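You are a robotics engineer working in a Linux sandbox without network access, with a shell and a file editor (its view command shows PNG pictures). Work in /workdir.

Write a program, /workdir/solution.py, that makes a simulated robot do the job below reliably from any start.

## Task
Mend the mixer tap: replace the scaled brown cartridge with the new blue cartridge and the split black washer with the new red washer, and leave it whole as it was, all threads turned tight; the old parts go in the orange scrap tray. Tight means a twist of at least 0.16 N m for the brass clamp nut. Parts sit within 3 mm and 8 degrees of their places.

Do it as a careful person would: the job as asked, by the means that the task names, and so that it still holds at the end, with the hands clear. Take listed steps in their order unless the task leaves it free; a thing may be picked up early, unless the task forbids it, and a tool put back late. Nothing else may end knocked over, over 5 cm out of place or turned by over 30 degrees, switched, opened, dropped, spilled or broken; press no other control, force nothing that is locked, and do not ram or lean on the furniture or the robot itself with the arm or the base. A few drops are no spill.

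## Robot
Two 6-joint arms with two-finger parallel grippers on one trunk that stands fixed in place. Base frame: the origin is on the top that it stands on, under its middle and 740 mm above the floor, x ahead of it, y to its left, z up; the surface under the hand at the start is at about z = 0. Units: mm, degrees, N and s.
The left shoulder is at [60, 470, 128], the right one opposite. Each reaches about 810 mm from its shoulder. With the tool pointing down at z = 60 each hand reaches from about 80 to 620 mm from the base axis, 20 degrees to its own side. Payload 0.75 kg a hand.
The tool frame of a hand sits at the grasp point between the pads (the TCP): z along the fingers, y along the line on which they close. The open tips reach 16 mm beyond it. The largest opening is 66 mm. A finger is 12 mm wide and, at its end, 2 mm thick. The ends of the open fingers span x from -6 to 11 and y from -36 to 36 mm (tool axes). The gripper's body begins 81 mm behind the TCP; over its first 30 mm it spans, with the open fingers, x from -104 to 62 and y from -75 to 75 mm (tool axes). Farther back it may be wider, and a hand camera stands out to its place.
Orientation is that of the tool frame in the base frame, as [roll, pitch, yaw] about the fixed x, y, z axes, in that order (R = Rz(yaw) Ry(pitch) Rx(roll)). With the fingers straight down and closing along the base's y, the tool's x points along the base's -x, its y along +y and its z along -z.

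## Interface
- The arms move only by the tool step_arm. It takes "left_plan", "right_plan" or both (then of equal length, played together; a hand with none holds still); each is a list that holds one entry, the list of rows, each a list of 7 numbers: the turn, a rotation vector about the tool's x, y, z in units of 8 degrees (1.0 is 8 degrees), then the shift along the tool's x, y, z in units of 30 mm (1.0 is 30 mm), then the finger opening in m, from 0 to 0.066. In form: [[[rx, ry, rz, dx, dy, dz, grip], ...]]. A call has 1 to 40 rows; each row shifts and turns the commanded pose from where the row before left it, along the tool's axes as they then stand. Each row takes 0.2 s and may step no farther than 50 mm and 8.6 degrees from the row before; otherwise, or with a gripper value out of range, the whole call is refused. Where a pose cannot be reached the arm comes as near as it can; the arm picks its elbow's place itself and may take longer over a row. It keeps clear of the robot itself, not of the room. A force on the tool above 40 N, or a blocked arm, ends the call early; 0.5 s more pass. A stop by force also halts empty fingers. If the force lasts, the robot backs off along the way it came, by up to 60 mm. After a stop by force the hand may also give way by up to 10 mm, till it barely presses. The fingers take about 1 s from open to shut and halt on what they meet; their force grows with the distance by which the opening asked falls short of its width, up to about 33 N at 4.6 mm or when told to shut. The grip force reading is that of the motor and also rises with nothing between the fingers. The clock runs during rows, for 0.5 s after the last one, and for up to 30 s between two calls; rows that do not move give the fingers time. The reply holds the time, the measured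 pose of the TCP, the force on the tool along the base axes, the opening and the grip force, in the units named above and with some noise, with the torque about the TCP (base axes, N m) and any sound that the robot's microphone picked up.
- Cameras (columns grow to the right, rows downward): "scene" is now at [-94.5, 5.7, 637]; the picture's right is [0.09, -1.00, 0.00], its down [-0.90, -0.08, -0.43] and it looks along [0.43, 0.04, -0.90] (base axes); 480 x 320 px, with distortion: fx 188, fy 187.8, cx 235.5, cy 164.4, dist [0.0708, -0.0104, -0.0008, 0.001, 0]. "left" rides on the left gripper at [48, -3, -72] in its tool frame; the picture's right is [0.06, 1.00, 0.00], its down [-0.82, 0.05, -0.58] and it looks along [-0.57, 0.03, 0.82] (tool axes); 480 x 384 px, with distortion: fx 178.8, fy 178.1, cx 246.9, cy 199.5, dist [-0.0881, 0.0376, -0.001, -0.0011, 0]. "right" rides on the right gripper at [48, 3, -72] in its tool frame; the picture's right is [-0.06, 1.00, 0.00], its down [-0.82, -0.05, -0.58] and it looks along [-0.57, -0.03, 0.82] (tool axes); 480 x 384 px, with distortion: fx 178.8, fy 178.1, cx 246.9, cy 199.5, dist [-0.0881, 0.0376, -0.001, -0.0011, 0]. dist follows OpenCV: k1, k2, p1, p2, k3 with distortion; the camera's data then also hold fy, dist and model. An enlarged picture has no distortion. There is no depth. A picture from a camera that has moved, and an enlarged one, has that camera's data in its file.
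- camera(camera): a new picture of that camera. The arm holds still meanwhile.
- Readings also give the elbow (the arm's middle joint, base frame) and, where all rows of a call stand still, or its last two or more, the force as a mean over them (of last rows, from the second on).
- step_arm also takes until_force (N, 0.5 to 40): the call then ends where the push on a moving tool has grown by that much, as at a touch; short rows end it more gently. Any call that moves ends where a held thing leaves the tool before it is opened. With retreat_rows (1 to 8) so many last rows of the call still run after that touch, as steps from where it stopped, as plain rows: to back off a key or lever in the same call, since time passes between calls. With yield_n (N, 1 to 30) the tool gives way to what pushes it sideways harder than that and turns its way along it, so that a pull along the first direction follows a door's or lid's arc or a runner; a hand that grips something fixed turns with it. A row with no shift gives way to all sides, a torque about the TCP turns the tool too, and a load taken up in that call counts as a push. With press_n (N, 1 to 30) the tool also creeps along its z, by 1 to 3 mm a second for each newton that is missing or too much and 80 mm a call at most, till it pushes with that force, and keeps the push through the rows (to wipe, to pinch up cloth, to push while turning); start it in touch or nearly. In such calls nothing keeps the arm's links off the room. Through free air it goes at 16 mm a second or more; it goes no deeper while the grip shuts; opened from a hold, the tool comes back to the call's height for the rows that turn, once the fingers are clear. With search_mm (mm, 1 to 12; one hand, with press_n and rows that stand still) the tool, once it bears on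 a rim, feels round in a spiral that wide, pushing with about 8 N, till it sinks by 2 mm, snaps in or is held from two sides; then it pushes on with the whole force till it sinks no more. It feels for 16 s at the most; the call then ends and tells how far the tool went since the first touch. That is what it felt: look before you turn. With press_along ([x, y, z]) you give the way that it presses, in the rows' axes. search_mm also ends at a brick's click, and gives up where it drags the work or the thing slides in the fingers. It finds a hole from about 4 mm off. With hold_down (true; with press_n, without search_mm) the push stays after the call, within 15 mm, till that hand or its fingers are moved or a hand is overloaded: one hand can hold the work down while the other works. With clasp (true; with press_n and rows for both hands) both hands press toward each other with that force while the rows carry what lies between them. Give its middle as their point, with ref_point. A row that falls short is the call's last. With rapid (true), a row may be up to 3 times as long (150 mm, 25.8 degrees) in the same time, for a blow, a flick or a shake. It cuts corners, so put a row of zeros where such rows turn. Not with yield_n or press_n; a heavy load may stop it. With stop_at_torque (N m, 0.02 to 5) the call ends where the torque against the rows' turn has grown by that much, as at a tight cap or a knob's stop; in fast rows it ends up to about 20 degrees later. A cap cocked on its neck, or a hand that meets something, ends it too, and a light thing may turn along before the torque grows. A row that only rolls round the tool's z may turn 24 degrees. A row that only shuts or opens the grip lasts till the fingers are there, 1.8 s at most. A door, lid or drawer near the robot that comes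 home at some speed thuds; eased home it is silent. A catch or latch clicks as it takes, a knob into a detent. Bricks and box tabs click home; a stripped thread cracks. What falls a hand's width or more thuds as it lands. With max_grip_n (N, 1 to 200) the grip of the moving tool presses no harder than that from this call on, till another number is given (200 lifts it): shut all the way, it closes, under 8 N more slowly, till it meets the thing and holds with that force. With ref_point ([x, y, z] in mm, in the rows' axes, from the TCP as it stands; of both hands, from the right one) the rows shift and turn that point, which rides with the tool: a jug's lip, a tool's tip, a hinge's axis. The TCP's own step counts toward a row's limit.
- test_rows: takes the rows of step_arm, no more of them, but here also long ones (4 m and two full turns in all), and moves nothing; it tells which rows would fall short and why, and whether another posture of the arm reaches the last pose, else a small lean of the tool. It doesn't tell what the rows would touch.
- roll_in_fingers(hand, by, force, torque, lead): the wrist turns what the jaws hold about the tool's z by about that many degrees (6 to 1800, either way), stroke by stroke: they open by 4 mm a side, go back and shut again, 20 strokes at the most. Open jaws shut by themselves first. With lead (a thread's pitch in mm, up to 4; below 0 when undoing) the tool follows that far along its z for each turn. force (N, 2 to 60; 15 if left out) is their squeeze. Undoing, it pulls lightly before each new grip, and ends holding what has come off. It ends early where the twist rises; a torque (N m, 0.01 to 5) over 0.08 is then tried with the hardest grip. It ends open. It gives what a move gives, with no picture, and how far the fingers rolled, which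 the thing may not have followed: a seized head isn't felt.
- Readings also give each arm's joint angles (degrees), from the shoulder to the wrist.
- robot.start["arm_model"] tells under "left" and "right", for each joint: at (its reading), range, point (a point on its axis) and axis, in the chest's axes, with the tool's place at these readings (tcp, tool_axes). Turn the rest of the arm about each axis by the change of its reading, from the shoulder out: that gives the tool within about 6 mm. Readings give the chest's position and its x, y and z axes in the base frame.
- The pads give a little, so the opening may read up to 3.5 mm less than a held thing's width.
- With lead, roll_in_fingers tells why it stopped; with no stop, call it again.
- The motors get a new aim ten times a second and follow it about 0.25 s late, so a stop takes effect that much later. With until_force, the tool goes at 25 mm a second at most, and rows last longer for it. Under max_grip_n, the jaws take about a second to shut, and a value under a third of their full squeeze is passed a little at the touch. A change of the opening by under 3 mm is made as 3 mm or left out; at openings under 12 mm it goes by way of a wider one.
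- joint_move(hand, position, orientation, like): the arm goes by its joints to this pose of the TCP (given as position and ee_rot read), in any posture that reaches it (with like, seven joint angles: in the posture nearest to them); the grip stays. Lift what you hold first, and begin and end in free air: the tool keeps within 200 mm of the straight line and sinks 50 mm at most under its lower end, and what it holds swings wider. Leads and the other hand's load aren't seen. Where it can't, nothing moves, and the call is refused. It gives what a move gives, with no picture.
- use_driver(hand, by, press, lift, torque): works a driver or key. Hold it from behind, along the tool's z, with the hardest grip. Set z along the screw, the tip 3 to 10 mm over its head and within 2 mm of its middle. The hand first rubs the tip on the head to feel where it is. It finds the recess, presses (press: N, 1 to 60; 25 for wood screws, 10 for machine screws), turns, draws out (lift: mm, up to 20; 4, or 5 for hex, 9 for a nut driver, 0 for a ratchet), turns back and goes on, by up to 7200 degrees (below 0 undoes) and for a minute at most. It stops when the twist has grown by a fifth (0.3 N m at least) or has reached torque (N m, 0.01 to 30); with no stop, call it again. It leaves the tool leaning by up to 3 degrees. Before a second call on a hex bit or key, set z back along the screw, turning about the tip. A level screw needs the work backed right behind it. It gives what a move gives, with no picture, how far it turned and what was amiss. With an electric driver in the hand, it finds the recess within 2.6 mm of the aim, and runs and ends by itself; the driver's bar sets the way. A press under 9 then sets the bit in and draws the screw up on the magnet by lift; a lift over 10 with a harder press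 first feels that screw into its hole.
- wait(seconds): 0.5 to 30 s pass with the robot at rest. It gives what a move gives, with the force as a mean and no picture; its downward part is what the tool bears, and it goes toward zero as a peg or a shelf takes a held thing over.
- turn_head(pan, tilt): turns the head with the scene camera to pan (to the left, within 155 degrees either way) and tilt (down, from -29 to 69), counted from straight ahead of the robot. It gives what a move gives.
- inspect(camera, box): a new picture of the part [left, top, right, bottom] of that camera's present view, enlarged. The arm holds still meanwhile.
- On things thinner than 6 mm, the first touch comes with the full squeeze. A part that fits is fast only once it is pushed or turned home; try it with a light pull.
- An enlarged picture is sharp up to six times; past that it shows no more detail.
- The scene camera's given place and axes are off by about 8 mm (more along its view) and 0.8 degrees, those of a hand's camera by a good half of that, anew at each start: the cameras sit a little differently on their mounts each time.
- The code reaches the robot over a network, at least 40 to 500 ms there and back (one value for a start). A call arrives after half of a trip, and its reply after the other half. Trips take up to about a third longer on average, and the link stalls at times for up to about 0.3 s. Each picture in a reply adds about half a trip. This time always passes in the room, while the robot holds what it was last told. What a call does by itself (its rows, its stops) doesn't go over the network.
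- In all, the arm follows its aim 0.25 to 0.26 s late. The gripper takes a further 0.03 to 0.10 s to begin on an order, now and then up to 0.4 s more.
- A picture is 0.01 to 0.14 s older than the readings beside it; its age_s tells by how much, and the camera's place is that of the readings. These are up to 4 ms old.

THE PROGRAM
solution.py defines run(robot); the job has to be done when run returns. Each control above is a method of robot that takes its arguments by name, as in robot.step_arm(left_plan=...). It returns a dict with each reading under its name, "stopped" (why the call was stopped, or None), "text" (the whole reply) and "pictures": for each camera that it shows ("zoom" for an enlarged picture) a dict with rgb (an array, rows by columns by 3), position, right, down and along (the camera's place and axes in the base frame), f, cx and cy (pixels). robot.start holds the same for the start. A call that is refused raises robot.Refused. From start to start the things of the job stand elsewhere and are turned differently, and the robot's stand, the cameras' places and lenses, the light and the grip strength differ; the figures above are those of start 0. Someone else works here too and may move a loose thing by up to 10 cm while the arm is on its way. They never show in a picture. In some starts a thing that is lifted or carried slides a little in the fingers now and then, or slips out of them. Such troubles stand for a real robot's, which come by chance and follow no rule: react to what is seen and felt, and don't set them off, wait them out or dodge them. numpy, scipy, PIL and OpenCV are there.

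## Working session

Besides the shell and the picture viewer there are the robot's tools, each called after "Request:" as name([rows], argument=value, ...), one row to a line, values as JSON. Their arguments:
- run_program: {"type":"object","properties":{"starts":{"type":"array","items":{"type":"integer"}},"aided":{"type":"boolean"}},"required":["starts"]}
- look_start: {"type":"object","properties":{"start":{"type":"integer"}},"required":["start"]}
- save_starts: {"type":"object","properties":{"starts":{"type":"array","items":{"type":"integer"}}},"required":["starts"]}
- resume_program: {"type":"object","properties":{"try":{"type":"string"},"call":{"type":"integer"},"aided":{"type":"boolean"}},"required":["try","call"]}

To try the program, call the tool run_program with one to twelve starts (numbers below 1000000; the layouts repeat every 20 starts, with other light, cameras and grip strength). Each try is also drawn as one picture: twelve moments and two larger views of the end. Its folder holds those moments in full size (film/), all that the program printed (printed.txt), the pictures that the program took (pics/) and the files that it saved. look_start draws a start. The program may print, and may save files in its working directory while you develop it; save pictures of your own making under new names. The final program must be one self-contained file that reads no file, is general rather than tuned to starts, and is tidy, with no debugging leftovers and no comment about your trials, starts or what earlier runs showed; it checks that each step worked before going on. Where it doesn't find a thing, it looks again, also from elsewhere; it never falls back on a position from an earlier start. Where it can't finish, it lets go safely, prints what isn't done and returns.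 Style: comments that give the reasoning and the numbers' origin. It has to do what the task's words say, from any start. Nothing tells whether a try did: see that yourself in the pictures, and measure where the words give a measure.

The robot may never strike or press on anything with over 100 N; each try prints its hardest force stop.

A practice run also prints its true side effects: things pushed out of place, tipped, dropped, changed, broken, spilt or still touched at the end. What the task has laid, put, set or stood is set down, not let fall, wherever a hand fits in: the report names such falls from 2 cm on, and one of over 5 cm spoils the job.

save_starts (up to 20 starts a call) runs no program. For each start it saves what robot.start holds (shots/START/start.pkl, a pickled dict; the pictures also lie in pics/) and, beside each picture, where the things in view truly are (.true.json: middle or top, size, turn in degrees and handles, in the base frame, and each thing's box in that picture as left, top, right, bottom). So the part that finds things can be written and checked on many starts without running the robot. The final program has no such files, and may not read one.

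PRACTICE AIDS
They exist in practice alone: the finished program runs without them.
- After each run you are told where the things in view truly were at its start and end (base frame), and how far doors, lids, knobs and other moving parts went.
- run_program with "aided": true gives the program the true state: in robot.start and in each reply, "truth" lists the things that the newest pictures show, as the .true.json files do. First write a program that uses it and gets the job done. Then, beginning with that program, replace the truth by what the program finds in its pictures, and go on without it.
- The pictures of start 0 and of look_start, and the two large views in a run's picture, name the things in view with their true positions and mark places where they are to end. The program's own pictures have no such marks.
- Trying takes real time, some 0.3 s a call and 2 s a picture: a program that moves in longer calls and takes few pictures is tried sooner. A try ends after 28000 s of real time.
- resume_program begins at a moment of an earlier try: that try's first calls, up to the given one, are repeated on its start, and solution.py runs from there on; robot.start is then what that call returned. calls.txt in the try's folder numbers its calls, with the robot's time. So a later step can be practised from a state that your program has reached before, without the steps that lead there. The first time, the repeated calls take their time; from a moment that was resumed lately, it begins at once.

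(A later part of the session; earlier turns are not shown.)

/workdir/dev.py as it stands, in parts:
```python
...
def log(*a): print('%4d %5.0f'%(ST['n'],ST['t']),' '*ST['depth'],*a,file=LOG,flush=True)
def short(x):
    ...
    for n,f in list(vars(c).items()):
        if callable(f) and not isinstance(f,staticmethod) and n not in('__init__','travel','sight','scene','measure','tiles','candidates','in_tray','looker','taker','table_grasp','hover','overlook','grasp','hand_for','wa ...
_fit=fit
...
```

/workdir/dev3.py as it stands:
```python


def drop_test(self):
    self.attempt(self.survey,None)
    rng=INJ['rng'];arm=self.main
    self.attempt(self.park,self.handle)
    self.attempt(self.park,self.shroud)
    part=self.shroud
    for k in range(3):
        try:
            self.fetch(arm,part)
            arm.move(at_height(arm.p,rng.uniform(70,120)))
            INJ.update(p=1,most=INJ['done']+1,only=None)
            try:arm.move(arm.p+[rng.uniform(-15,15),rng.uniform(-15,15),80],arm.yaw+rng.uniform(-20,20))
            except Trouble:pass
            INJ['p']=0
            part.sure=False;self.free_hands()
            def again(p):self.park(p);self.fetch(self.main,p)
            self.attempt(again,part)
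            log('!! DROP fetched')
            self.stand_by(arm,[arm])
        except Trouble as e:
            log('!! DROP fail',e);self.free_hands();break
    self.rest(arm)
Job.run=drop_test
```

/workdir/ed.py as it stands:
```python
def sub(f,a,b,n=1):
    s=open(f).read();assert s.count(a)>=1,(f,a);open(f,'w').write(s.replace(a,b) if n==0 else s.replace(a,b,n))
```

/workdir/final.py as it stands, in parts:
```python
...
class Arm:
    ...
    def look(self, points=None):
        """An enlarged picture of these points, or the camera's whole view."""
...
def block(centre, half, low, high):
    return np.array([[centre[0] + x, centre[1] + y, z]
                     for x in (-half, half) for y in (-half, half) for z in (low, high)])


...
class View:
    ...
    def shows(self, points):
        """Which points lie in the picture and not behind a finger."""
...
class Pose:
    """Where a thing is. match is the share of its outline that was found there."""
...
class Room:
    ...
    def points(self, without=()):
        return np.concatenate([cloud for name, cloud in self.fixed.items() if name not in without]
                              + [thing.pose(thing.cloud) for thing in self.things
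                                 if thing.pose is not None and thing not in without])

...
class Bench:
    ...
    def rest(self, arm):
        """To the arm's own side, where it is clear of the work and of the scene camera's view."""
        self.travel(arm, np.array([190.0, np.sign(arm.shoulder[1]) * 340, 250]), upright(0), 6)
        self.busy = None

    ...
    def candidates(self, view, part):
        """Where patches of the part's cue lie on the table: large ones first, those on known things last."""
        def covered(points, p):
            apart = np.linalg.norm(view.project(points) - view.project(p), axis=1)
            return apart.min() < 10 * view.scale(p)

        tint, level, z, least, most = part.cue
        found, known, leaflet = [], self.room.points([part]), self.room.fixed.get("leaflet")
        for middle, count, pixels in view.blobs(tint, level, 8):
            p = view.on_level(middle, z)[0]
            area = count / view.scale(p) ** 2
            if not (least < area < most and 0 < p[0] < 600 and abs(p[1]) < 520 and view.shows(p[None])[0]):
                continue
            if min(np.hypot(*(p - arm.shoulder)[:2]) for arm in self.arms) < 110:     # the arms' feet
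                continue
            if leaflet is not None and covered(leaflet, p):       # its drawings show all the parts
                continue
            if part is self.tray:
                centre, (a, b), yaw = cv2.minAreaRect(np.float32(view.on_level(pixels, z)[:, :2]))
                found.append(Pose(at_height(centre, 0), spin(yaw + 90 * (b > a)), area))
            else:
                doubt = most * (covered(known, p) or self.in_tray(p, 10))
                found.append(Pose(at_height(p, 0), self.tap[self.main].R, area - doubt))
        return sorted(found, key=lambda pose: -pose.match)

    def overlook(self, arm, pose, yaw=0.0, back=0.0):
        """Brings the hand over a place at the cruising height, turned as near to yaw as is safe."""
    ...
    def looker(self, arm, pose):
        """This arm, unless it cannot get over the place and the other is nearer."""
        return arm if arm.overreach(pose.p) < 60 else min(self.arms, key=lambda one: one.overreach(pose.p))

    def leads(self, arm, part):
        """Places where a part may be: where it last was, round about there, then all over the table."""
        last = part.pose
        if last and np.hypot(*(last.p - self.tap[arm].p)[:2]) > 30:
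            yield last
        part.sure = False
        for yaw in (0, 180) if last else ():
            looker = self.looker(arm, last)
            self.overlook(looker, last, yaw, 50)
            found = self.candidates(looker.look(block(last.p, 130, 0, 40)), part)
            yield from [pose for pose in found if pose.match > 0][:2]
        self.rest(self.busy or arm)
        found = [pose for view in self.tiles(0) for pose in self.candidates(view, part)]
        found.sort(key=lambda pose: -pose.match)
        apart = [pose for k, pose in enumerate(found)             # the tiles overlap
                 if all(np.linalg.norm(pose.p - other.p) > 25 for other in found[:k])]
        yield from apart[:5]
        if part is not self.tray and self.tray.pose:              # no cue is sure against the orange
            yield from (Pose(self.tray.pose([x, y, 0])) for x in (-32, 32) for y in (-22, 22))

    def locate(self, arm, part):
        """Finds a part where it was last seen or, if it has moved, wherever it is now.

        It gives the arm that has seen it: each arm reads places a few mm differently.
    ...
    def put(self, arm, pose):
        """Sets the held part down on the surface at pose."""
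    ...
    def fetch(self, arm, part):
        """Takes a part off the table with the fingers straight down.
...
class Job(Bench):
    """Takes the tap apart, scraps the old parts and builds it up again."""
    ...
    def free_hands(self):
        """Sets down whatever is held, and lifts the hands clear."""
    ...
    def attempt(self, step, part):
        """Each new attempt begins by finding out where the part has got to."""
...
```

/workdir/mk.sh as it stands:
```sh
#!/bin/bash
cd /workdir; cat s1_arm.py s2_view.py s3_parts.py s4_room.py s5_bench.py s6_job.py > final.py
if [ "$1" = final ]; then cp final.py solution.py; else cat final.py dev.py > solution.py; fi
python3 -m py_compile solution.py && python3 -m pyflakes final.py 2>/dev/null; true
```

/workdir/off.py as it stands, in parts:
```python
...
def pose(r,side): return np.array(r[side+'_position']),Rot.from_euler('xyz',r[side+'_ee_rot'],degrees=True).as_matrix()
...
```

Request:
run_program(starts=[1,2,5,8,10,14], aided=true)

```text
start 1: the program ran to its end; ended at 125 s after 91 calls; force stops 0; side effects: none; picture: runs/058_start1/film.png
truly, at the start (base frame, mm): new blue cartridge middle [91.0, -143.0, 41.0], turned 93.0 degrees; new red washer middle [246.0, -264.0, 4.0], turned 54.0 degrees; chrome shroud middle [330.0, -100.0, 108.0], turned -90.0 degrees; mixer handle middle [299.0, -100.0, 145.0], turned -90.0 degrees; scrap tray top [215.0, 119.0, 4.0], turned -61.0 degrees; orange scrap tray middle [215.0, 119.0, 13.0], turned -61.0 degrees; leaflet middle [545.0, -69.0, 133.0], turned -99.0 degrees
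truly, at the end (base frame, mm): new blue cartridge middle [91.0, -143.0, 41.0], turned 93.0 degrees; new red washer middle [246.0, -264.0, 4.0], turned 54.0 degrees; brass clamp nut middle [330.0, -100.0, 108.0], turned -90.0 degrees; chrome shroud middle [378.0, -299.0, 22.0], turned -89.0 degrees; mixer handle middle [106.0, -239.0, 11.0], turned -89.0 degrees; scaled brown cartridge middle [329.0, -100.0, 107.0], turned -90.0 degrees; scrap tray top [215.0, 119.0, 4.0], turned -61.0 degrees; orange scrap tray middle [215.0, 119.0, 13.0], turned -61.0 degrees

start 2: the program ran to its end; ended at 742 s after 485 calls; force stops 0; side effects: none; picture: runs/058_start2/film.png
truly, at the start (base frame, mm): new blue cartridge middle [154.0, -116.0, 41.0], turned -81.0 degrees; new red washer middle [224.0, -211.0, 4.0], turned 60.0 degrees; chrome shroud middle [280.0, -50.0, 108.0], turned -90.0 degrees; mixer handle middle [249.0, -50.0, 145.0], turned -90.0 degrees; scrap tray top [185.0, 256.0, 4.0], turned -96.0 degrees; leaflet middle [491.0, 2.0, 133.0], turned -94.0 degrees; orange scrap tray middle [185.0, 256.0, 13.0], turned -96.0 degrees
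truly, at the end (base frame, mm): new blue cartridge middle [154.0, -116.0, 41.0], turned -81.0 degrees; new red washer middle [224.0, -211.0, 4.0], turned 60.0 degrees; brass clamp nut middle [280.0, -50.0, 108.0], turned -90.0 degrees; chrome shroud middle [300.0, -288.0, 22.0], turned 176.0 degrees; mixer handle middle [85.0, -214.0, 11.0], turned -86.0 degrees; scaled brown cartridge middle [278.0, -51.0, 107.0], turned -90.0 degrees; scrap tray top [185.0, 256.0, 4.0], turned -96.0 degrees; orange scrap tray middle [185.0, 256.0, 13.0], turned -96.0 degrees

start 5: the program ran to its end; ended at 603 s after 512 calls; force stops 0; side effects: none; picture: runs/058_start5/film.png
truly, at the start (base frame, mm): new blue cartridge middle [101.0, -144.0, 41.0], turned 82.0 degrees; new red washer middle [373.0, -112.0, 4.0], turned -155.0 degrees; chrome shroud middle [330.0, 0.0, 108.0], turned -90.0 degrees; mixer handle middle [299.0, 0.0, 145.0], turned -90.0 degrees; scrap tray top [176.0, 138.0, 4.0], turned -69.0 degrees; orange scrap tray middle [176.0, 138.0, 13.0], turned -69.0 degrees; leaflet middle [529.0, 85.0, 133.0], turned -89.0 degrees
truly, at the end (base frame, mm): new blue cartridge middle [101.0, -144.0, 41.0], turned 82.0 degrees; new red washer middle [373.0, -112.0, 4.0], turned -155.0 degrees; brass clamp nut middle [330.0, 0.0, 108.0], turned -90.0 degrees; chrome shroud middle [409.0, -216.0, 22.0], turned 8.0 degrees; mixer handle middle [261.0, -184.0, 11.0], turned -89.0 degrees; scaled brown cartridge middle [329.0, 0.0, 107.0], turned -90.0 degrees; scrap tray top [176.0, 138.0, 4.0], turned -69.0 degrees; orange scrap tray middle [176.0, 138.0, 13.0], turned -69.0 degrees

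start 8: the program ran to its end; ended at 461 s after 415 calls; force stops 1, the hardest at 40 N; side effects: none; picture: runs/058_start8/film.png
truly, at the start (base frame, mm): new blue cartridge middle [416.0, -177.0, 41.0], turned 123.0 degrees; new red washer middle [278.0, -239.0, 4.0], turned -155.0 degrees; chrome shroud middle [330.0, -100.0, 108.0], turned -90.0 degrees; mixer handle middle [299.0, -100.0, 145.0], turned -90.0 degrees; scrap tray top [287.0, 160.0, 4.0], turned -74.0 degrees; orange scrap tray middle [287.0, 160.0, 13.0], turned -74.0 degrees; leaflet middle [670.0, -227.0, 133.0], turned -92.0 degrees
truly, at the end (base frame, mm): new blue cartridge middle [416.0, -177.0, 41.0], turned 123.0 degrees; new red washer middle [278.0, -239.0, 4.0], turned -155.0 degrees; brass clamp nut middle [330.0, -100.0, 108.0], turned -90.0 degrees; chrome shroud middle [382.0, -278.0, 22.0], turned -61.0 degrees; mixer handle middle [141.0, -188.0, 11.0], turned -90.0 degrees; scaled brown cartridge middle [329.0, -100.0, 107.0], turned -90.0 degrees; scrap tray top [287.0, 160.0, 4.0], turned -74.0 degrees; orange scrap tray middle [287.0, 160.0, 13.0], turned -74.0 degrees

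start 10: the program ran to its end; ended at 740 s after 463 calls; force stops 0; side effects: none; picture: runs/058_start10/film.png
truly, at the start (base frame, mm): new blue cartridge middle [143.0, -43.0, 41.0], turned -92.0 degrees; new red washer middle [375.0, -165.0, 4.0], turned 98.0 degrees; chrome shroud middle [330.0, 0.0, 108.0], turned -90.0 degrees; mixer handle middle [299.0, 0.0, 145.0], turned -90.0 degrees; scrap tray top [194.0, 145.0, 4.0], turned -112.0 degrees; orange scrap tray middle [194.0, 145.0, 13.0], turned -112.0 degrees; leaflet middle [600.0, -8.0, 133.0], turned -74.0 degrees
truly, at the end (base frame, mm): new blue cartridge middle [143.0, -43.0, 41.0], turned -92.0 degrees; new red washer middle [375.0, -165.0, 4.0], turned 98.0 degrees; brass clamp nut middle [330.0, 0.0, 108.0], turned -90.0 degrees; chrome shroud middle [365.0, -585.0, 26.0], turned -175.0 degrees; mixer handle middle [238.0, -189.0, 11.0], turned -90.0 degrees; scaled brown cartridge middle [329.0, 0.0, 107.0], turned -90.0 degrees; scrap tray top [194.0, 145.0, 4.0], turned -112.0 degrees; orange scrap tray middle [194.0, 145.0, 13.0], turned -112.0 degrees

start 14: the program ran to its end; ended at 734 s after 479 calls; force stops 0; side effects: none; picture: runs/058_start14/film.png
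truly, at the start (base frame, mm): new blue cartridge middle [234.0, -266.0, 41.0], turned 173.0 degrees; new red washer middle [269.0, -368.0, 4.0], turned -87.0 degrees; chrome shroud middle [230.0, -100.0, 108.0], turned -90.0 degrees; mixer handle middle [199.0, -100.0, 145.0], turned -90.0 degrees; scrap tray top [112.0, 204.0, 4.0], turned -67.0 degrees; leaflet middle [428.0, -218.0, 133.0], turned -86.0 degrees
truly, at the end (base frame, mm): new blue cartridge middle [234.0, -266.0, 41.0], turned 173.0 degrees; new red washer middle [269.0, -368.0, 4.0], turned -87.0 degrees; brass clamp nut middle [230.0, -100.0, 108.0], turned -90.0 degrees; chrome shroud middle [132.0, 25.0, 22.0], turned -120.0 degrees; mixer handle middle [59.0, -205.0, 11.0], turned -87.0 degrees; scaled brown cartridge middle [228.0, -100.0, 107.0], turned -90.0 degrees; scrap tray top [112.0, 204.0, 4.0], turned -67.0 degrees; orange scrap tray middle [112.0, 204.0, 13.0], turned -67.0 degrees; leaflet middle [428.0, -218.0, 133.0], turned -86.0 degrees
```

```bash
cd /workdir && for d in runs/058*; do echo $d; grep "INJECT\|DROP\|Traceback" $d/log.txt | cut -c1-110; cat $d/printed.txt | head -3; done; tail -12 runs/058_start1/log.txt | cut -c1-150
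```

```text
runs/058_start1
  88   119  !! DROP fail the shroud has gone from under the hand
runs/058_start10
  98   149  !! INJECT shroud [ 339.6 -283.3  186.6] 
 460   730  !! DROP fail the shroud is not in sight
runs/058_start14
 103   159  !! INJECT shroud [133.5  33.2 186.8] 
 244   374  !! DROP fetched
 275   417  !! INJECT shroud [138.1  33.1 144.5] 
 405   621  !! DROP fetched
 435   662  !! INJECT shroud [122.5  38.3 160.4] 
 461   698  !! DROP fetched
runs/058_start2
 107   164  !! INJECT shroud [ 297.9 -277.6  196.7] 
 128   194  !! DROP fetched
 161   247  !! INJECT shroud [ 311.5 -292.1  191.4] 
 235   354  !! DROP fetched
 262   391  !! INJECT shroud [ 298.1 -306.2  162.8] 
 470   718  !! DROP fetched
runs/058_start5
 103   128  !! INJECT shroud [ 413.5 -203.7  162.9] 
 221   272  !! DROP fetched
 251   304  !! INJECT shroud [ 428.0 -212.3  170.6] 
 358   425  !! DROP fetched
 387   458  !! INJECT shroud [ 404.9 -200.7  185.6] 
 497   584  !! DROP fetched
runs/058_start8
  96   112  !! INJECT shroud [ 393.9 -275.0  154.9] 
 117   135  !! DROP fetched
 148   175  !! INJECT shroud [ 379.4 -288.6  153.6] 
 301   330  !! DROP fetched
 337   368  !! INJECT shroud [ 370.9 -269.7  157.3] 
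 399   442  !! DROP fetched
  85   116    < confirm P[ 329.6 -329.9    3.0] y-179 t0.0 m0.68
  85   116   < locate r
  85   116   > pick r shroud
  85   116    > approach r shroud ([ 332.8 -329.9   31.0] R0) 66.00
  88   119         T chrome shroud [378.0, -299.0, 22.0] y -89.0 t 0 [0.0, 45.0]
  88   119     fit#13 s0.19 P[ 333.6 -324.0    2.8] y-179 t0.0 m0.03 d [ 4.1  5.9 -0.2] rot [-0.0  0.0  0.0]
  88   119     !! approach Trouble the shroud has gone from under the hand
  88   119    !! pick Trouble the shroud has gone from under the hand
  88   119   !! fetch Trouble the shroud has gone from under the hand
  88   119  !! DROP fail the shroud has gone from under the hand
  88   119  > free_hands
  91   125  END real 122
```

```bash
cd /workdir && ls runs/058_start10/film | tail -4; ls runs/058_start10/pics | grep scene | tail -3; cat s4_room.py
```

```text
08_411s.png
09_571s.png
10_636s.png
11_740s.png
000_scene.png
005_scene.json
005_scene.png
# ---------------------------------------------------------------------------------------------
# Room for the hand
# ---------------------------------------------------------------------------------------------

class Room:
    """What stands on the table, as points on its surfaces."""

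    def __init__(self, things, arms):
        self.things = things
        self.shunned = []                     # (arm, p, R) of grasps that have failed
        # The scene camera's post is a round foot, a block, and a pole that leans back from there.
        pole = pillar(18, 330) @ [[1, 0, 0], [0, 1, 0], [-0.42, 0, 1]] + UP * 100
        self.fixed = {"post": np.concatenate([pillar(49, 52), pillar(46, 72), pillar(32, 102), pole])}
        for arm in arms:                      # each stands on a plate, with a turret up to its shoulder
            self.fixed[arm.side] = np.r_[pillar(106, 15), pillar(72, 175)] + at_height(arm.shoulder, 0)

    def add_tap(self, pose):
        """Its base plate, spout, body and stem."""
        self.fixed["tap"] = pose(np.concatenate([slab(-55, 55, 75, 3), slab(25, 107, 13, 64),
                                                 pillar(26, 131), pillar(6, STEM_TOP)]))

    def add_leaflet(self, pose):
        """A tent that is 430 mm wide, 192 mm deep and 265 mm high."""
        self.fixed["leaflet"] = pose([[x, y, 265 - 2.75 * abs(x + 96)] for x in np.arange(0, -193, -6)
                                      for y in np.arange(-215, 216, 14)])

    def points(self, without=()):
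        return np.concatenate([cloud for name, cloud in self.fixed.items() if name not in without]
                              + [thing.pose(thing.cloud) for thing in self.things
                                 if thing.pose is not None and thing not in without])

    @staticmethod
    def gap(points, p, R, opening):
        """Distance from the points and the table to the hand.

        The hand is a row of boxes (x from, x to, half of y, z from, z to): four slices of the
        fingers, their rail, the camera, the block that faces it, and the wrist.
        """
        boxes = np.array([(-1.8 - 0.36 * b, 8.2 + 0.2 * b, opening / 2 + 2 + 0.43 * b, TIP - b, TIP - a)
                          for a, b in ((0, 10), (10, 25), (25, 45), (45, 70))]
                         + [(-30, 28, opening / 2 + 30, -80, -54), (-34, 34, 78, -112, -77),
                            (30, 63, 12, -95, -67), (-106, -30, 26, -140, -84), (-45, 45, 45, -240, -100)])
        low, high = boxes[:, [0, 2, 3]] * [1, -1, 1], boxes[:, [1, 2, 4]]
        local = ((points[np.hypot(*(points - p)[:, :2].T) < 260] - p) @ R)[:, None]
        gaps = np.linalg.norm(np.maximum(np.maximum(low - local, local - high), 0), axis=2)
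        return gaps.min(initial=p[2] + np.minimum(low * R[2], high * R[2])[4:].sum(1).min())

    def best(self, arm, options, opening, without=()):
        """Of the hand poses (p, R, cost), the one in reach with most room for its cost, or None."""
        points, best, top = self.points(without), None, -np.inf
        for p, R, cost in sorted(options, key=lambda option: option[2]):
            if 25 - cost <= top:              # more than 25 mm of room is no better
                break
            if any(one is arm and np.linalg.norm(p - old_p) < 20 and np.abs(angles(R @ old_R.T)).max() < 25
                   for one, old_p, old_R in self.shunned):
                continue
            gap = self.gap(points, p, R, opening)
            if gap > 2 and min(gap, 25) - cost > top and arm.reaches(p, R):
                best, top = (p, R), min(gap, 25) - cost
        return best

    def spots(self, part, arms, tap, keep_free=()):
        """Free places on the table for a part, which all these arms reach, the best first.

        Each mm of room, up to 65, is worth 15 mm more of way from the tap.
        """
        points, near, front = self.points([part]), tap.p, tap.R
        if "leaflet" in self.fixed:           # its place is known least well
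            points = np.r_[points, self.fixed["leaflet"] + front[:, 0] * 50]
        points = np.concatenate([points] + [place(pillar(25, 10)) for place in keep_free])
        places = np.array([[x, y, 0.0] for x in range(60, 470, 10) for y in range(-380, 381, 10)])
        for arm in arms:
            span = np.hypot(*(places - arm.shoulder)[:, :2].T)
            places = places[(span > 230) & (span < 570)]
        rim = (part.cloud[part.cloud[:, 2] == part.height] @ front.T)[:, :2]
        gaps = cKDTree(points[:, :2]).query(places[:, None, :2] + rim, distance_upper_bound=70)[0].min(1)
        # The hand's body reaches 62 mm towards the post, so places near that count as narrow.
        gaps = np.minimum(np.minimum(gaps, 65), np.hypot(places[:, 0], places[:, 1]) - 100)
        found = []
        for k in np.argsort(np.linalg.norm(places - near, axis=1) / 15 - gaps):
            if gaps[k] > 22 and all(np.linalg.norm(places[k] - spot.p) > 45 for spot in found):
                found.append(Pose(places[k], front))
        return found[:8]
```

View /workdir/runs/058_start10/film.png

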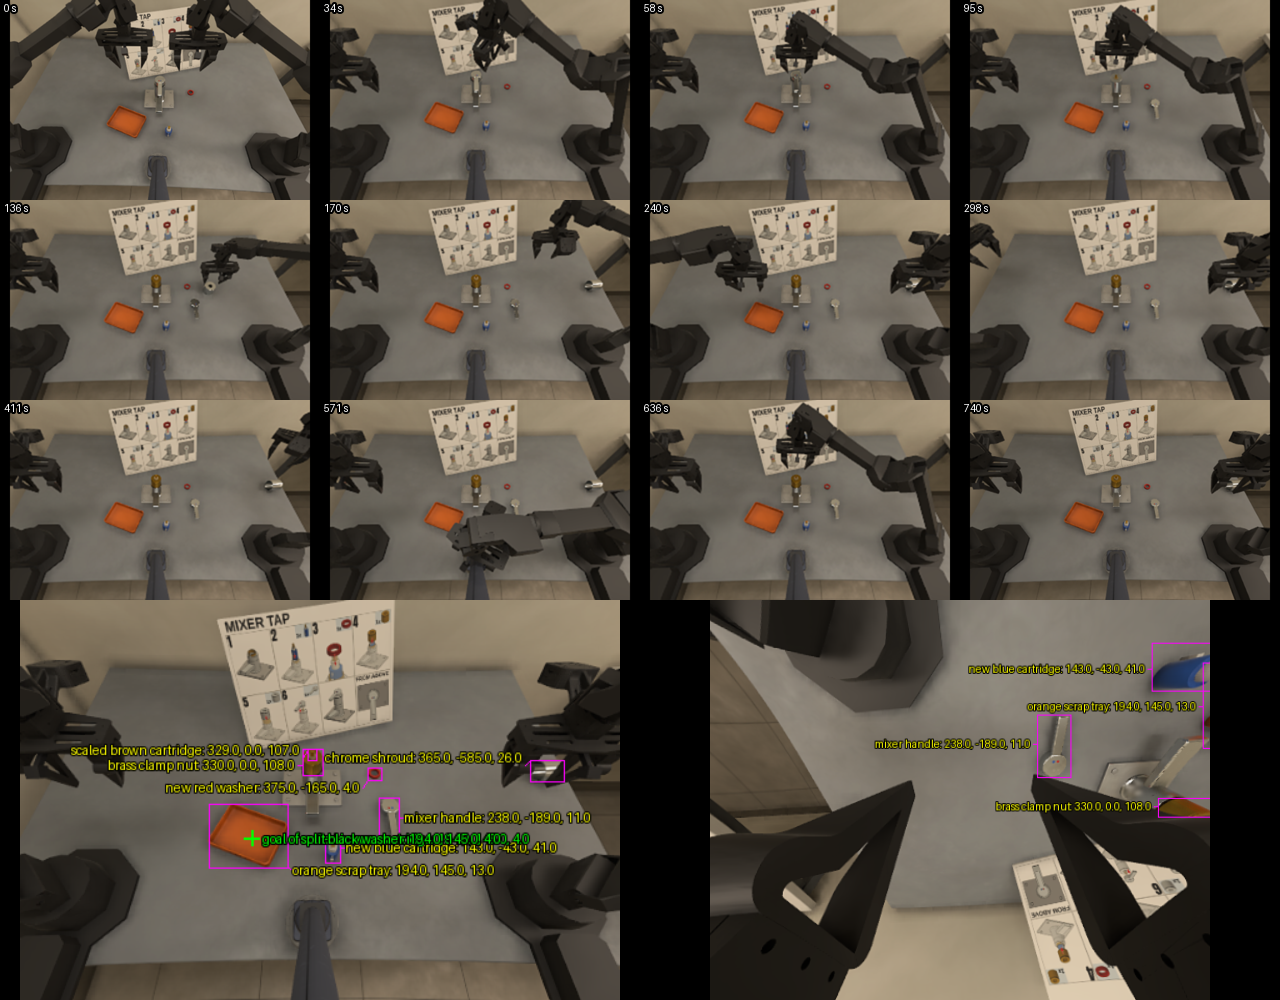

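```bash
cd /workdir && python3 - <<'E'
from ed import sub
sub('s5_bench.py','''    def leads(self, arm, part):''','''    def round_about(self, arm, part, place, yaw, half):
        """Where a part may be within half of a place, by a picture from this hand's camera."""
        self.overlook(arm, place, yaw, 50)
        found = self.candidates(arm.look(block(place.p, half, 0, 40)), part)
        return [pose for pose in found if pose.match > 0][:2]

    def leads(self, arm, part):''')
sub('s5_bench.py','''            looker = self.looker(arm, last)
            self.overlook(looker, last, yaw, 50)
            found = self.candidates(looker.look(block(last.p, 130, 0, 40)), part)
            yield from [pose for pose in found if pose.match > 0][:2]
''','''            yield from self.round_about(self.looker(arm, last), part, last, yaw, 130)
''')
sub('s5_bench.py','''for x in (-32, 32) for y in (-22, 22))
''','''for x in (-32, 32) for y in (-22, 22))
        for one in self.arms:                 # a resting hand hides its end of the table from the head
            end = Pose(one.shoulder * [0, 1.1, 0] + [380, 0, 0])
            yield from self.round_about(one, part, end, 90 * part.missed, 170)
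''')
sub('s5_bench.py','''            if not (least < area < most and 0 < p[0] < 600 and abs(p[1]) < 520 and view.shows(p[None])[0]):
''','''            if not (least < area < most and 0 < p[0] < 600 and abs(p[1]) < side and view.shows(p[None])[0]):
''')
sub('s5_bench.py','''        found, known, leaflet = [], self.room.points([part]), self.room.fixed.get("leaflet")
''','''        found, known, leaflet = [], self.room.points([part]), self.room.fixed.get("leaflet")
        side = 680 if view.hand else 520      # to the table's end, or to where the resting hands show
''')
E
sed -i "s/'leads','plausible'/'leads','round_about','plausible'/" dev.py
./mk.sh; cat final.py dev.py dev3.py > solution.py; awk 'length>110' final.py
```

```text
(no output)
```

Request:
run_program(starts=[10,30,21], aided=true)

```text
start 10: the program ran to its end; ended at 623 s after 423 calls; force stops 0; side effects: none; picture: runs/059_start10/film.png
truly, at the start (base frame, mm): new blue cartridge middle [143.0, -43.0, 41.0], turned -92.0 degrees; new red washer middle [375.0, -165.0, 4.0], turned 98.0 degrees; chrome shroud middle [330.0, 0.0, 108.0], turned -90.0 degrees; mixer handle middle [299.0, 0.0, 145.0], turned -90.0 degrees; scrap tray top [194.0, 145.0, 4.0], turned -112.0 degrees; orange scrap tray middle [194.0, 145.0, 13.0], turned -112.0 degrees; leaflet middle [600.0, -8.0, 133.0], turned -74.0 degrees
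truly, at the end (base frame, mm): new blue cartridge middle [143.0, -43.0, 41.0], turned -92.0 degrees; new red washer middle [375.0, -165.0, 4.0], turned 98.0 degrees; brass clamp nut middle [330.0, 0.0, 108.0], turned -90.0 degrees; chrome shroud middle [350.0, -268.0, 22.0], turned 5.0 degrees; mixer handle middle [240.0, -192.0, 11.0], turned -89.0 degrees; scaled brown cartridge middle [329.0, 0.0, 107.0], turned -90.0 degrees; scrap tray top [194.0, 145.0, 4.0], turned -112.0 degrees; orange scrap tray middle [194.0, 145.0, 13.0], turned -112.0 degrees

start 30: the program ran to its end; ended at 581 s after 441 calls; force stops 0; side effects: none; picture: runs/059_start30/film.png
truly, at the start (base frame, mm): new blue cartridge middle [143.0, -43.0, 41.0], turned -92.0 degrees; new red washer middle [375.0, -165.0, 4.0], turned 98.0 degrees; chrome shroud middle [330.0, 0.0, 108.0], turned -90.0 degrees; mixer handle middle [299.0, 0.0, 145.0], turned -90.0 degrees; scrap tray top [194.0, 145.0, 4.0], turned -112.0 degrees; orange scrap tray middle [194.0, 145.0, 13.0], turned -112.0 degrees; leaflet middle [600.0, -8.0, 133.0], turned -74.0 degrees
truly, at the end (base frame, mm): new blue cartridge middle [143.0, -43.0, 41.0], turned -92.0 degrees; new red washer middle [375.0, -165.0, 4.0], turned 98.0 degrees; brass clamp nut middle [330.0, 0.0, 108.0], turned -90.0 degrees; chrome shroud middle [350.0, -269.0, 22.0], turned -90.0 degrees; mixer handle middle [238.0, -192.0, 11.0], turned -90.0 degrees; scaled brown cartridge middle [329.0, 0.0, 107.0], turned -90.0 degrees; scrap tray top [194.0, 145.0, 4.0], turned -112.0 degrees; orange scrap tray middle [194.0, 145.0, 13.0], turned -112.0 degrees

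start 21: the program ran to its end; ended at 377 s after 339 calls; force stops 0; side effects: none; picture: runs/059_start21/film.png
truly, at the start (base frame, mm): new blue cartridge middle [91.0, -143.0, 41.0], turned 93.0 degrees; new red washer middle [246.0, -264.0, 4.0], turned 54.0 degrees; chrome shroud middle [330.0, -100.0, 108.0], turned -90.0 degrees; mixer handle middle [299.0, -100.0, 145.0], turned -90.0 degrees; scrap tray top [215.0, 119.0, 4.0], turned -61.0 degrees; leaflet middle [545.0, -69.0, 133.0], turned -99.0 degrees; orange scrap tray middle [215.0, 119.0, 13.0], turned -61.0 degrees
truly, at the end (base frame, mm): new blue cartridge middle [91.0, -143.0, 41.0], turned 93.0 degrees; new red washer middle [246.0, -264.0, 4.0], turned 54.0 degrees; brass clamp nut middle [330.0, -100.0, 108.0], turned -90.0 degrees; chrome shroud middle [331.0, -333.0, 22.0], turned 92.0 degrees; mixer handle middle [117.0, -238.0, 11.0], turned -90.0 degrees; scaled brown cartridge middle [328.0, -100.0, 107.0], turned -90.0 degrees; scrap tray top [215.0, 119.0, 4.0], turned -61.0 degrees; orange scrap tray middle [215.0, 119.0, 13.0], turned -61.0 degrees
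```

```bash
cd /workdir && for d in runs/059*; do echo $d; grep "INJECT\|DROP\|Traceback\|T chrome.* t 9" $d/log.txt | tr -s ' ' | cut -c1-110 | uniq -f2 | head -20; cat $d/printed.txt | head -3; done; mkdir -p old/v059; cp s[1-6]_*.py old/v059/; ./mk.sh
```

```text
runs/059_start10
 110 162 !! INJECT shroud [ 341.0 -286.1 155.1] 
 149 230 T chrome shroud [353.0, -268.0, 197.0] y 77.0 t 90 [165.0, 229.0]
 164 253 T chrome shroud [351.0, -265.0, 26.0] y 75.0 t 90 [-8.0, 60.0]
 182 273 T chrome shroud [351.0, -264.0, 26.0] y 75.0 t 90 [-8.0, 60.0]
 184 275 T chrome shroud [351.0, -265.0, 56.0] y 75.0 t 90 [22.0, 90.0]
 213 318 !! DROP fetched
 240 353 !! INJECT shroud [ 361.4 -277.5 175.6] 
 246 363 T chrome shroud [348.0, -302.0, 26.0] y 1.0 t 90 [-7.0, 59.0]
 272 401 T chrome shroud [347.0, -302.0, 26.0] y 1.0 t 90 [-8.0, 60.0]
 274 403 T chrome shroud [345.0, -303.0, 58.0] y 0.0 t 90 [24.0, 92.0]
 302 448 !! DROP fetched
 332 488 !! INJECT shroud [ 363.8 -283.5 173.3] 
 338 498 T chrome shroud [379.0, -464.0, 26.0] y 9.0 t 90 [-2.0, 54.0]
 376 552 T chrome shroud [380.0, -464.0, 26.0] y 9.0 t 90 [-2.0, 54.0]
 378 555 T chrome shroud [380.0, -464.0, 55.0] y 6.0 t 90 [27.0, 83.0]
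 407 600 !! DROP fetched
runs/059_start21
 102 115 !! INJECT shroud [ 331.9 -340.2 155.9] 
 127 140 !! DROP fetched
 156 177 !! INJECT shroud [ 324.0 -342.2 156.3] 
 178 199 !! DROP fetched
 208 238 !! INJECT shroud [ 345.9 -336.8 163.9] 
 252 286 T chrome shroud [333.0, -333.0, 203.0] y 89.0 t 90 [175.0, 232.0]
 268 304 T chrome shroud [329.0, -326.0, 26.0] y 88.0 t 90 [-1.0, 53.0]
 288 319 T chrome shroud [330.0, -324.0, 27.0] y 88.0 t 90 [0.0, 53.0]
 290 321 T chrome shroud [330.0, -324.0, 57.0] y 88.0 t 90 [30.0, 83.0]
 324 359 !! DROP fetched
runs/059_start30
 104 146 !! INJECT shroud [ 340.8 -269.1 186.9] 
 165 230 T chrome shroud [350.0, -269.0, 205.0] y 74.0 t 91 [177.0, 233.0]
 178 249 T chrome shroud [350.0, -271.0, 26.0] y 75.0 t 90 [-3.0, 55.0]
 198 269 T chrome shroud [349.0, -273.0, 56.0] y 75.0 t 90 [27.0, 85.0]
 228 309 !! DROP fetched
 258 346 !! INJECT shroud [ 343.8 -280.5 165.7] 
 300 402 T chrome shroud [350.0, -273.0, 199.0] y -105.0 t 91 [171.0, 227.0]
 315 424 T chrome shroud [350.0, -273.0, 26.0] y -104.0 t 90 [-4.0, 56.0]
 332 441 T chrome shroud [350.0, -274.0, 26.0] y -104.0 t 90 [-4.0, 56.0]
 334 443 T chrome shroud [348.0, -275.0, 56.0] y -104.0 t 90 [26.0, 87.0]
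 365 485 !! DROP fetched
 394 522 !! INJECT shroud [ 352.6 -268.0 159.3] 
 427 561 !! DROP fetched
```

```bash
cd /workdir && cat > dev4.py <<'E'


def end_test(self):
    self.attempt(self.survey,None)
    arm=self.main
    for part in (self.shroud,self.old_washer,self.nut,self.cartridge):
        part.missed=(self.shroud,self.old_washer,self.nut,self.cartridge).index(part)
        log('LEADS',part.name,[short(p) for p in self.leads(arm,part)])
    # a washer put at the far right end, then forgotten
    part=self.washer
    try:
        self.attempt(lambda p:self.fetch(self.arms[0],p),part)
        self.put(self.arms[0],Pose([400,-600,0]))
        part.pose=None
        log('FOUND',short(self.locate(arm,part)),short(part.pose))
    except Trouble as e:log('FOUND not',e)
    self.free_hands()
    for a in self.arms:self.rest(a)
Job.run=end_test
E
cat final.py dev.py dev4.py > solution.py
```

```text
(no output)
```

Request:
run_program(starts=[10,14], aided=true)

```text
start 10: the program ran to its end; ended at 258 s after 169 calls; force stops 0; side effects: none; picture: runs/060_start10/film.png
truly, at the start (base frame, mm): new blue cartridge middle [143.0, -43.0, 41.0], turned -92.0 degrees; new red washer middle [375.0, -165.0, 4.0], turned 98.0 degrees; chrome shroud middle [330.0, 0.0, 108.0], turned -90.0 degrees; mixer handle middle [299.0, 0.0, 145.0], turned -90.0 degrees; scrap tray top [194.0, 145.0, 4.0], turned -112.0 degrees; orange scrap tray middle [194.0, 145.0, 13.0], turned -112.0 degrees; leaflet middle [600.0, -8.0, 133.0], turned -74.0 degrees
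truly, at the end (base frame, mm): new blue cartridge middle [143.0, -43.0, 41.0], turned -92.0 degrees; new red washer middle [404.0, -602.0, 4.0], turned 97.0 degrees; chrome shroud middle [330.0, 0.0, 108.0], turned -90.0 degrees; mixer handle middle [299.0, 0.0, 145.0], turned -90.0 degrees; scrap tray top [194.0, 145.0, 4.0], turned -112.0 degrees; orange scrap tray middle [194.0, 145.0, 13.0], turned -112.0 degrees

start 14: the program ran to its end; ended at 263 s after 169 calls; force stops 0; side effects: none; picture: runs/060_start14/film.png
truly, at the start (base frame, mm): new blue cartridge middle [234.0, -266.0, 41.0], turned 173.0 degrees; new red washer middle [269.0, -368.0, 4.0], turned -87.0 degrees; chrome shroud middle [230.0, -100.0, 108.0], turned -90.0 degrees; mixer handle middle [199.0, -100.0, 145.0], turned -90.0 degrees; scrap tray top [112.0, 204.0, 4.0], turned -67.0 degrees; leaflet middle [428.0, -218.0, 133.0], turned -86.0 degrees
truly, at the end (base frame, mm): new blue cartridge middle [234.0, -266.0, 41.0], turned 173.0 degrees; new red washer middle [402.0, -599.0, 4.0], turned -29.0 degrees; chrome shroud middle [230.0, -100.0, 108.0], turned -90.0 degrees; mixer handle middle [199.0, -100.0, 145.0], turned -90.0 degrees; scrap tray top [112.0, 204.0, 4.0], turned -67.0 degrees; orange scrap tray middle [112.0, 204.0, 13.0], turned -67.0 degrees; leaflet middle [428.0, -218.0, 133.0], turned -86.0 degrees
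```

```bash
cd /workdir && grep -h "LEADS\|FOUND\|!!\|Traceback" runs/060*/log.txt | tr -s ' ' | sed 's/ t0.0//g; s/\[ /[/g' | cut -c1-420; ./mk.sh
```

```text
 47 67 LEADS shroud ['P[363.8 497.3 0.0] y180 m2366.44', 'P[363.9 -493.3 0.0] y180 m2347.92', 'P[303.6 2.3 0.0] y180 m-1518.89', 'P[5.7 0.8 0.0] y180 m-1908.73', 'P[189.4 163.4 0.0] y180 m-2182.99', 'P[203.7 106.5 0.0] y0 m0.00', 'P[162.9 123.0 0.0] y0 m0.00', 'P[227.7 165.8 0.0] y0 m0.00', 'P[186.9 182.3 0.0] y0 m0.00']
 63 87 LEADS old washer ['P[147.3 165.3 0.0] y180 m-783.68', 'P[203.7 106.5 0.0] y0 m0.00', 'P[162.9 123.0 0.0] y0 m0.00', 'P[227.7 165.8 0.0] y0 m0.00', 'P[186.9 182.3 0.0] y0 m0.00', 'P[494.6 -676.4 0.0] y180 m1089.97']
 78 113 LEADS nut ['P[203.7 106.5 0.0] y0 m0.00', 'P[162.9 123.0 0.0] y0 m0.00', 'P[227.7 165.8 0.0] y0 m0.00', 'P[186.9 182.3 0.0] y0 m0.00']
 99 152 LEADS new cartridge ['P[144.4 -41.8 0.0] y180 m492.78', 'P[142.9 -43.3 0.0] y180 m578.88', 'P[151.1 -42.8 0.0] y180 m578.38', 'P[145.0 -42.4 0.0] y180 m547.16', 'P[203.7 106.5 0.0] y0 m0.00', 'P[162.9 123.0 0.0] y0 m0.00', 'P[227.7 165.8 0.0] y0 m0.00', 'P[186.9 182.3 0.0] y0 m0.00', 'P[154.3 -0.7 0.0] y180 m1029.21']
 166 249 FOUND r P[404.2 -602.4 0.2] y180 m1.00
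 44 64 LEADS shroud ['P[356.2 -484.1 0.0] y180 m3091.49', 'P[358.7 502.1 0.0] y180 m2573.47', 'P[1.8 10.9 0.0] y180 m-1316.46', 'P[109.8 201.3 0.0] y180 m-1368.88', 'P[151.1 203.9 0.0] y180 m-3473.85', 'P[147.9 184.6 0.0] y0 m0.00', 'P[107.2 167.8 0.0] y0 m0.00', 'P[123.3 243.7 0.0] y0 m0.00', 'P[82.7 226.9 0.0] y0 m0.00', 'P[303.1 562.6 0.0] y180 m5128.19']
 59 84 LEADS old washer ['P[412.8 489.3 0.0] y180 m576.46', 'P[477.7 -147.3 0.0] y180 m257.30', 'P[230.6 -255.1 0.0] y180 m-524.30', 'P[76.7 166.8 0.0] y180 m-842.02', 'P[266.1 -357.2 0.0] y180 m-858.31', 'P[147.9 184.6 0.0] y0 m0.00', 'P[107.2 167.8 0.0] y0 m0.00', 'P[123.3 243.7 0.0] y0 m0.00', 'P[82.7 226.9 0.0] y0 m0.00']
 74 110 LEADS nut ['P[144.0 155.3 0.0] y180 m-775.88', 'P[147.9 184.6 0.0] y0 m0.00', 'P[107.2 167.8 0.0] y0 m0.00', 'P[123.3 243.7 0.0] y0 m0.00', 'P[82.7 226.9 0.0] y0 m0.00']
 95 148 LEADS new cartridge ['P[226.0 -253.4 0.0] y180 m881.93', 'P[227.9 -264.2 0.0] y180 m615.02', 'P[240.1 -265.5 0.0] y180 m536.42', 'P[225.4 -253.6 0.0] y180 m863.59', 'P[147.9 184.6 0.0] y0 m0.00', 'P[107.2 167.8 0.0] y0 m0.00', 'P[123.3 243.7 0.0] y0 m0.00', 'P[82.7 226.9 0.0] y0 m0.00']
 166 253 FOUND r P[402.3 -600.2 0.0] y180 m1.00
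```

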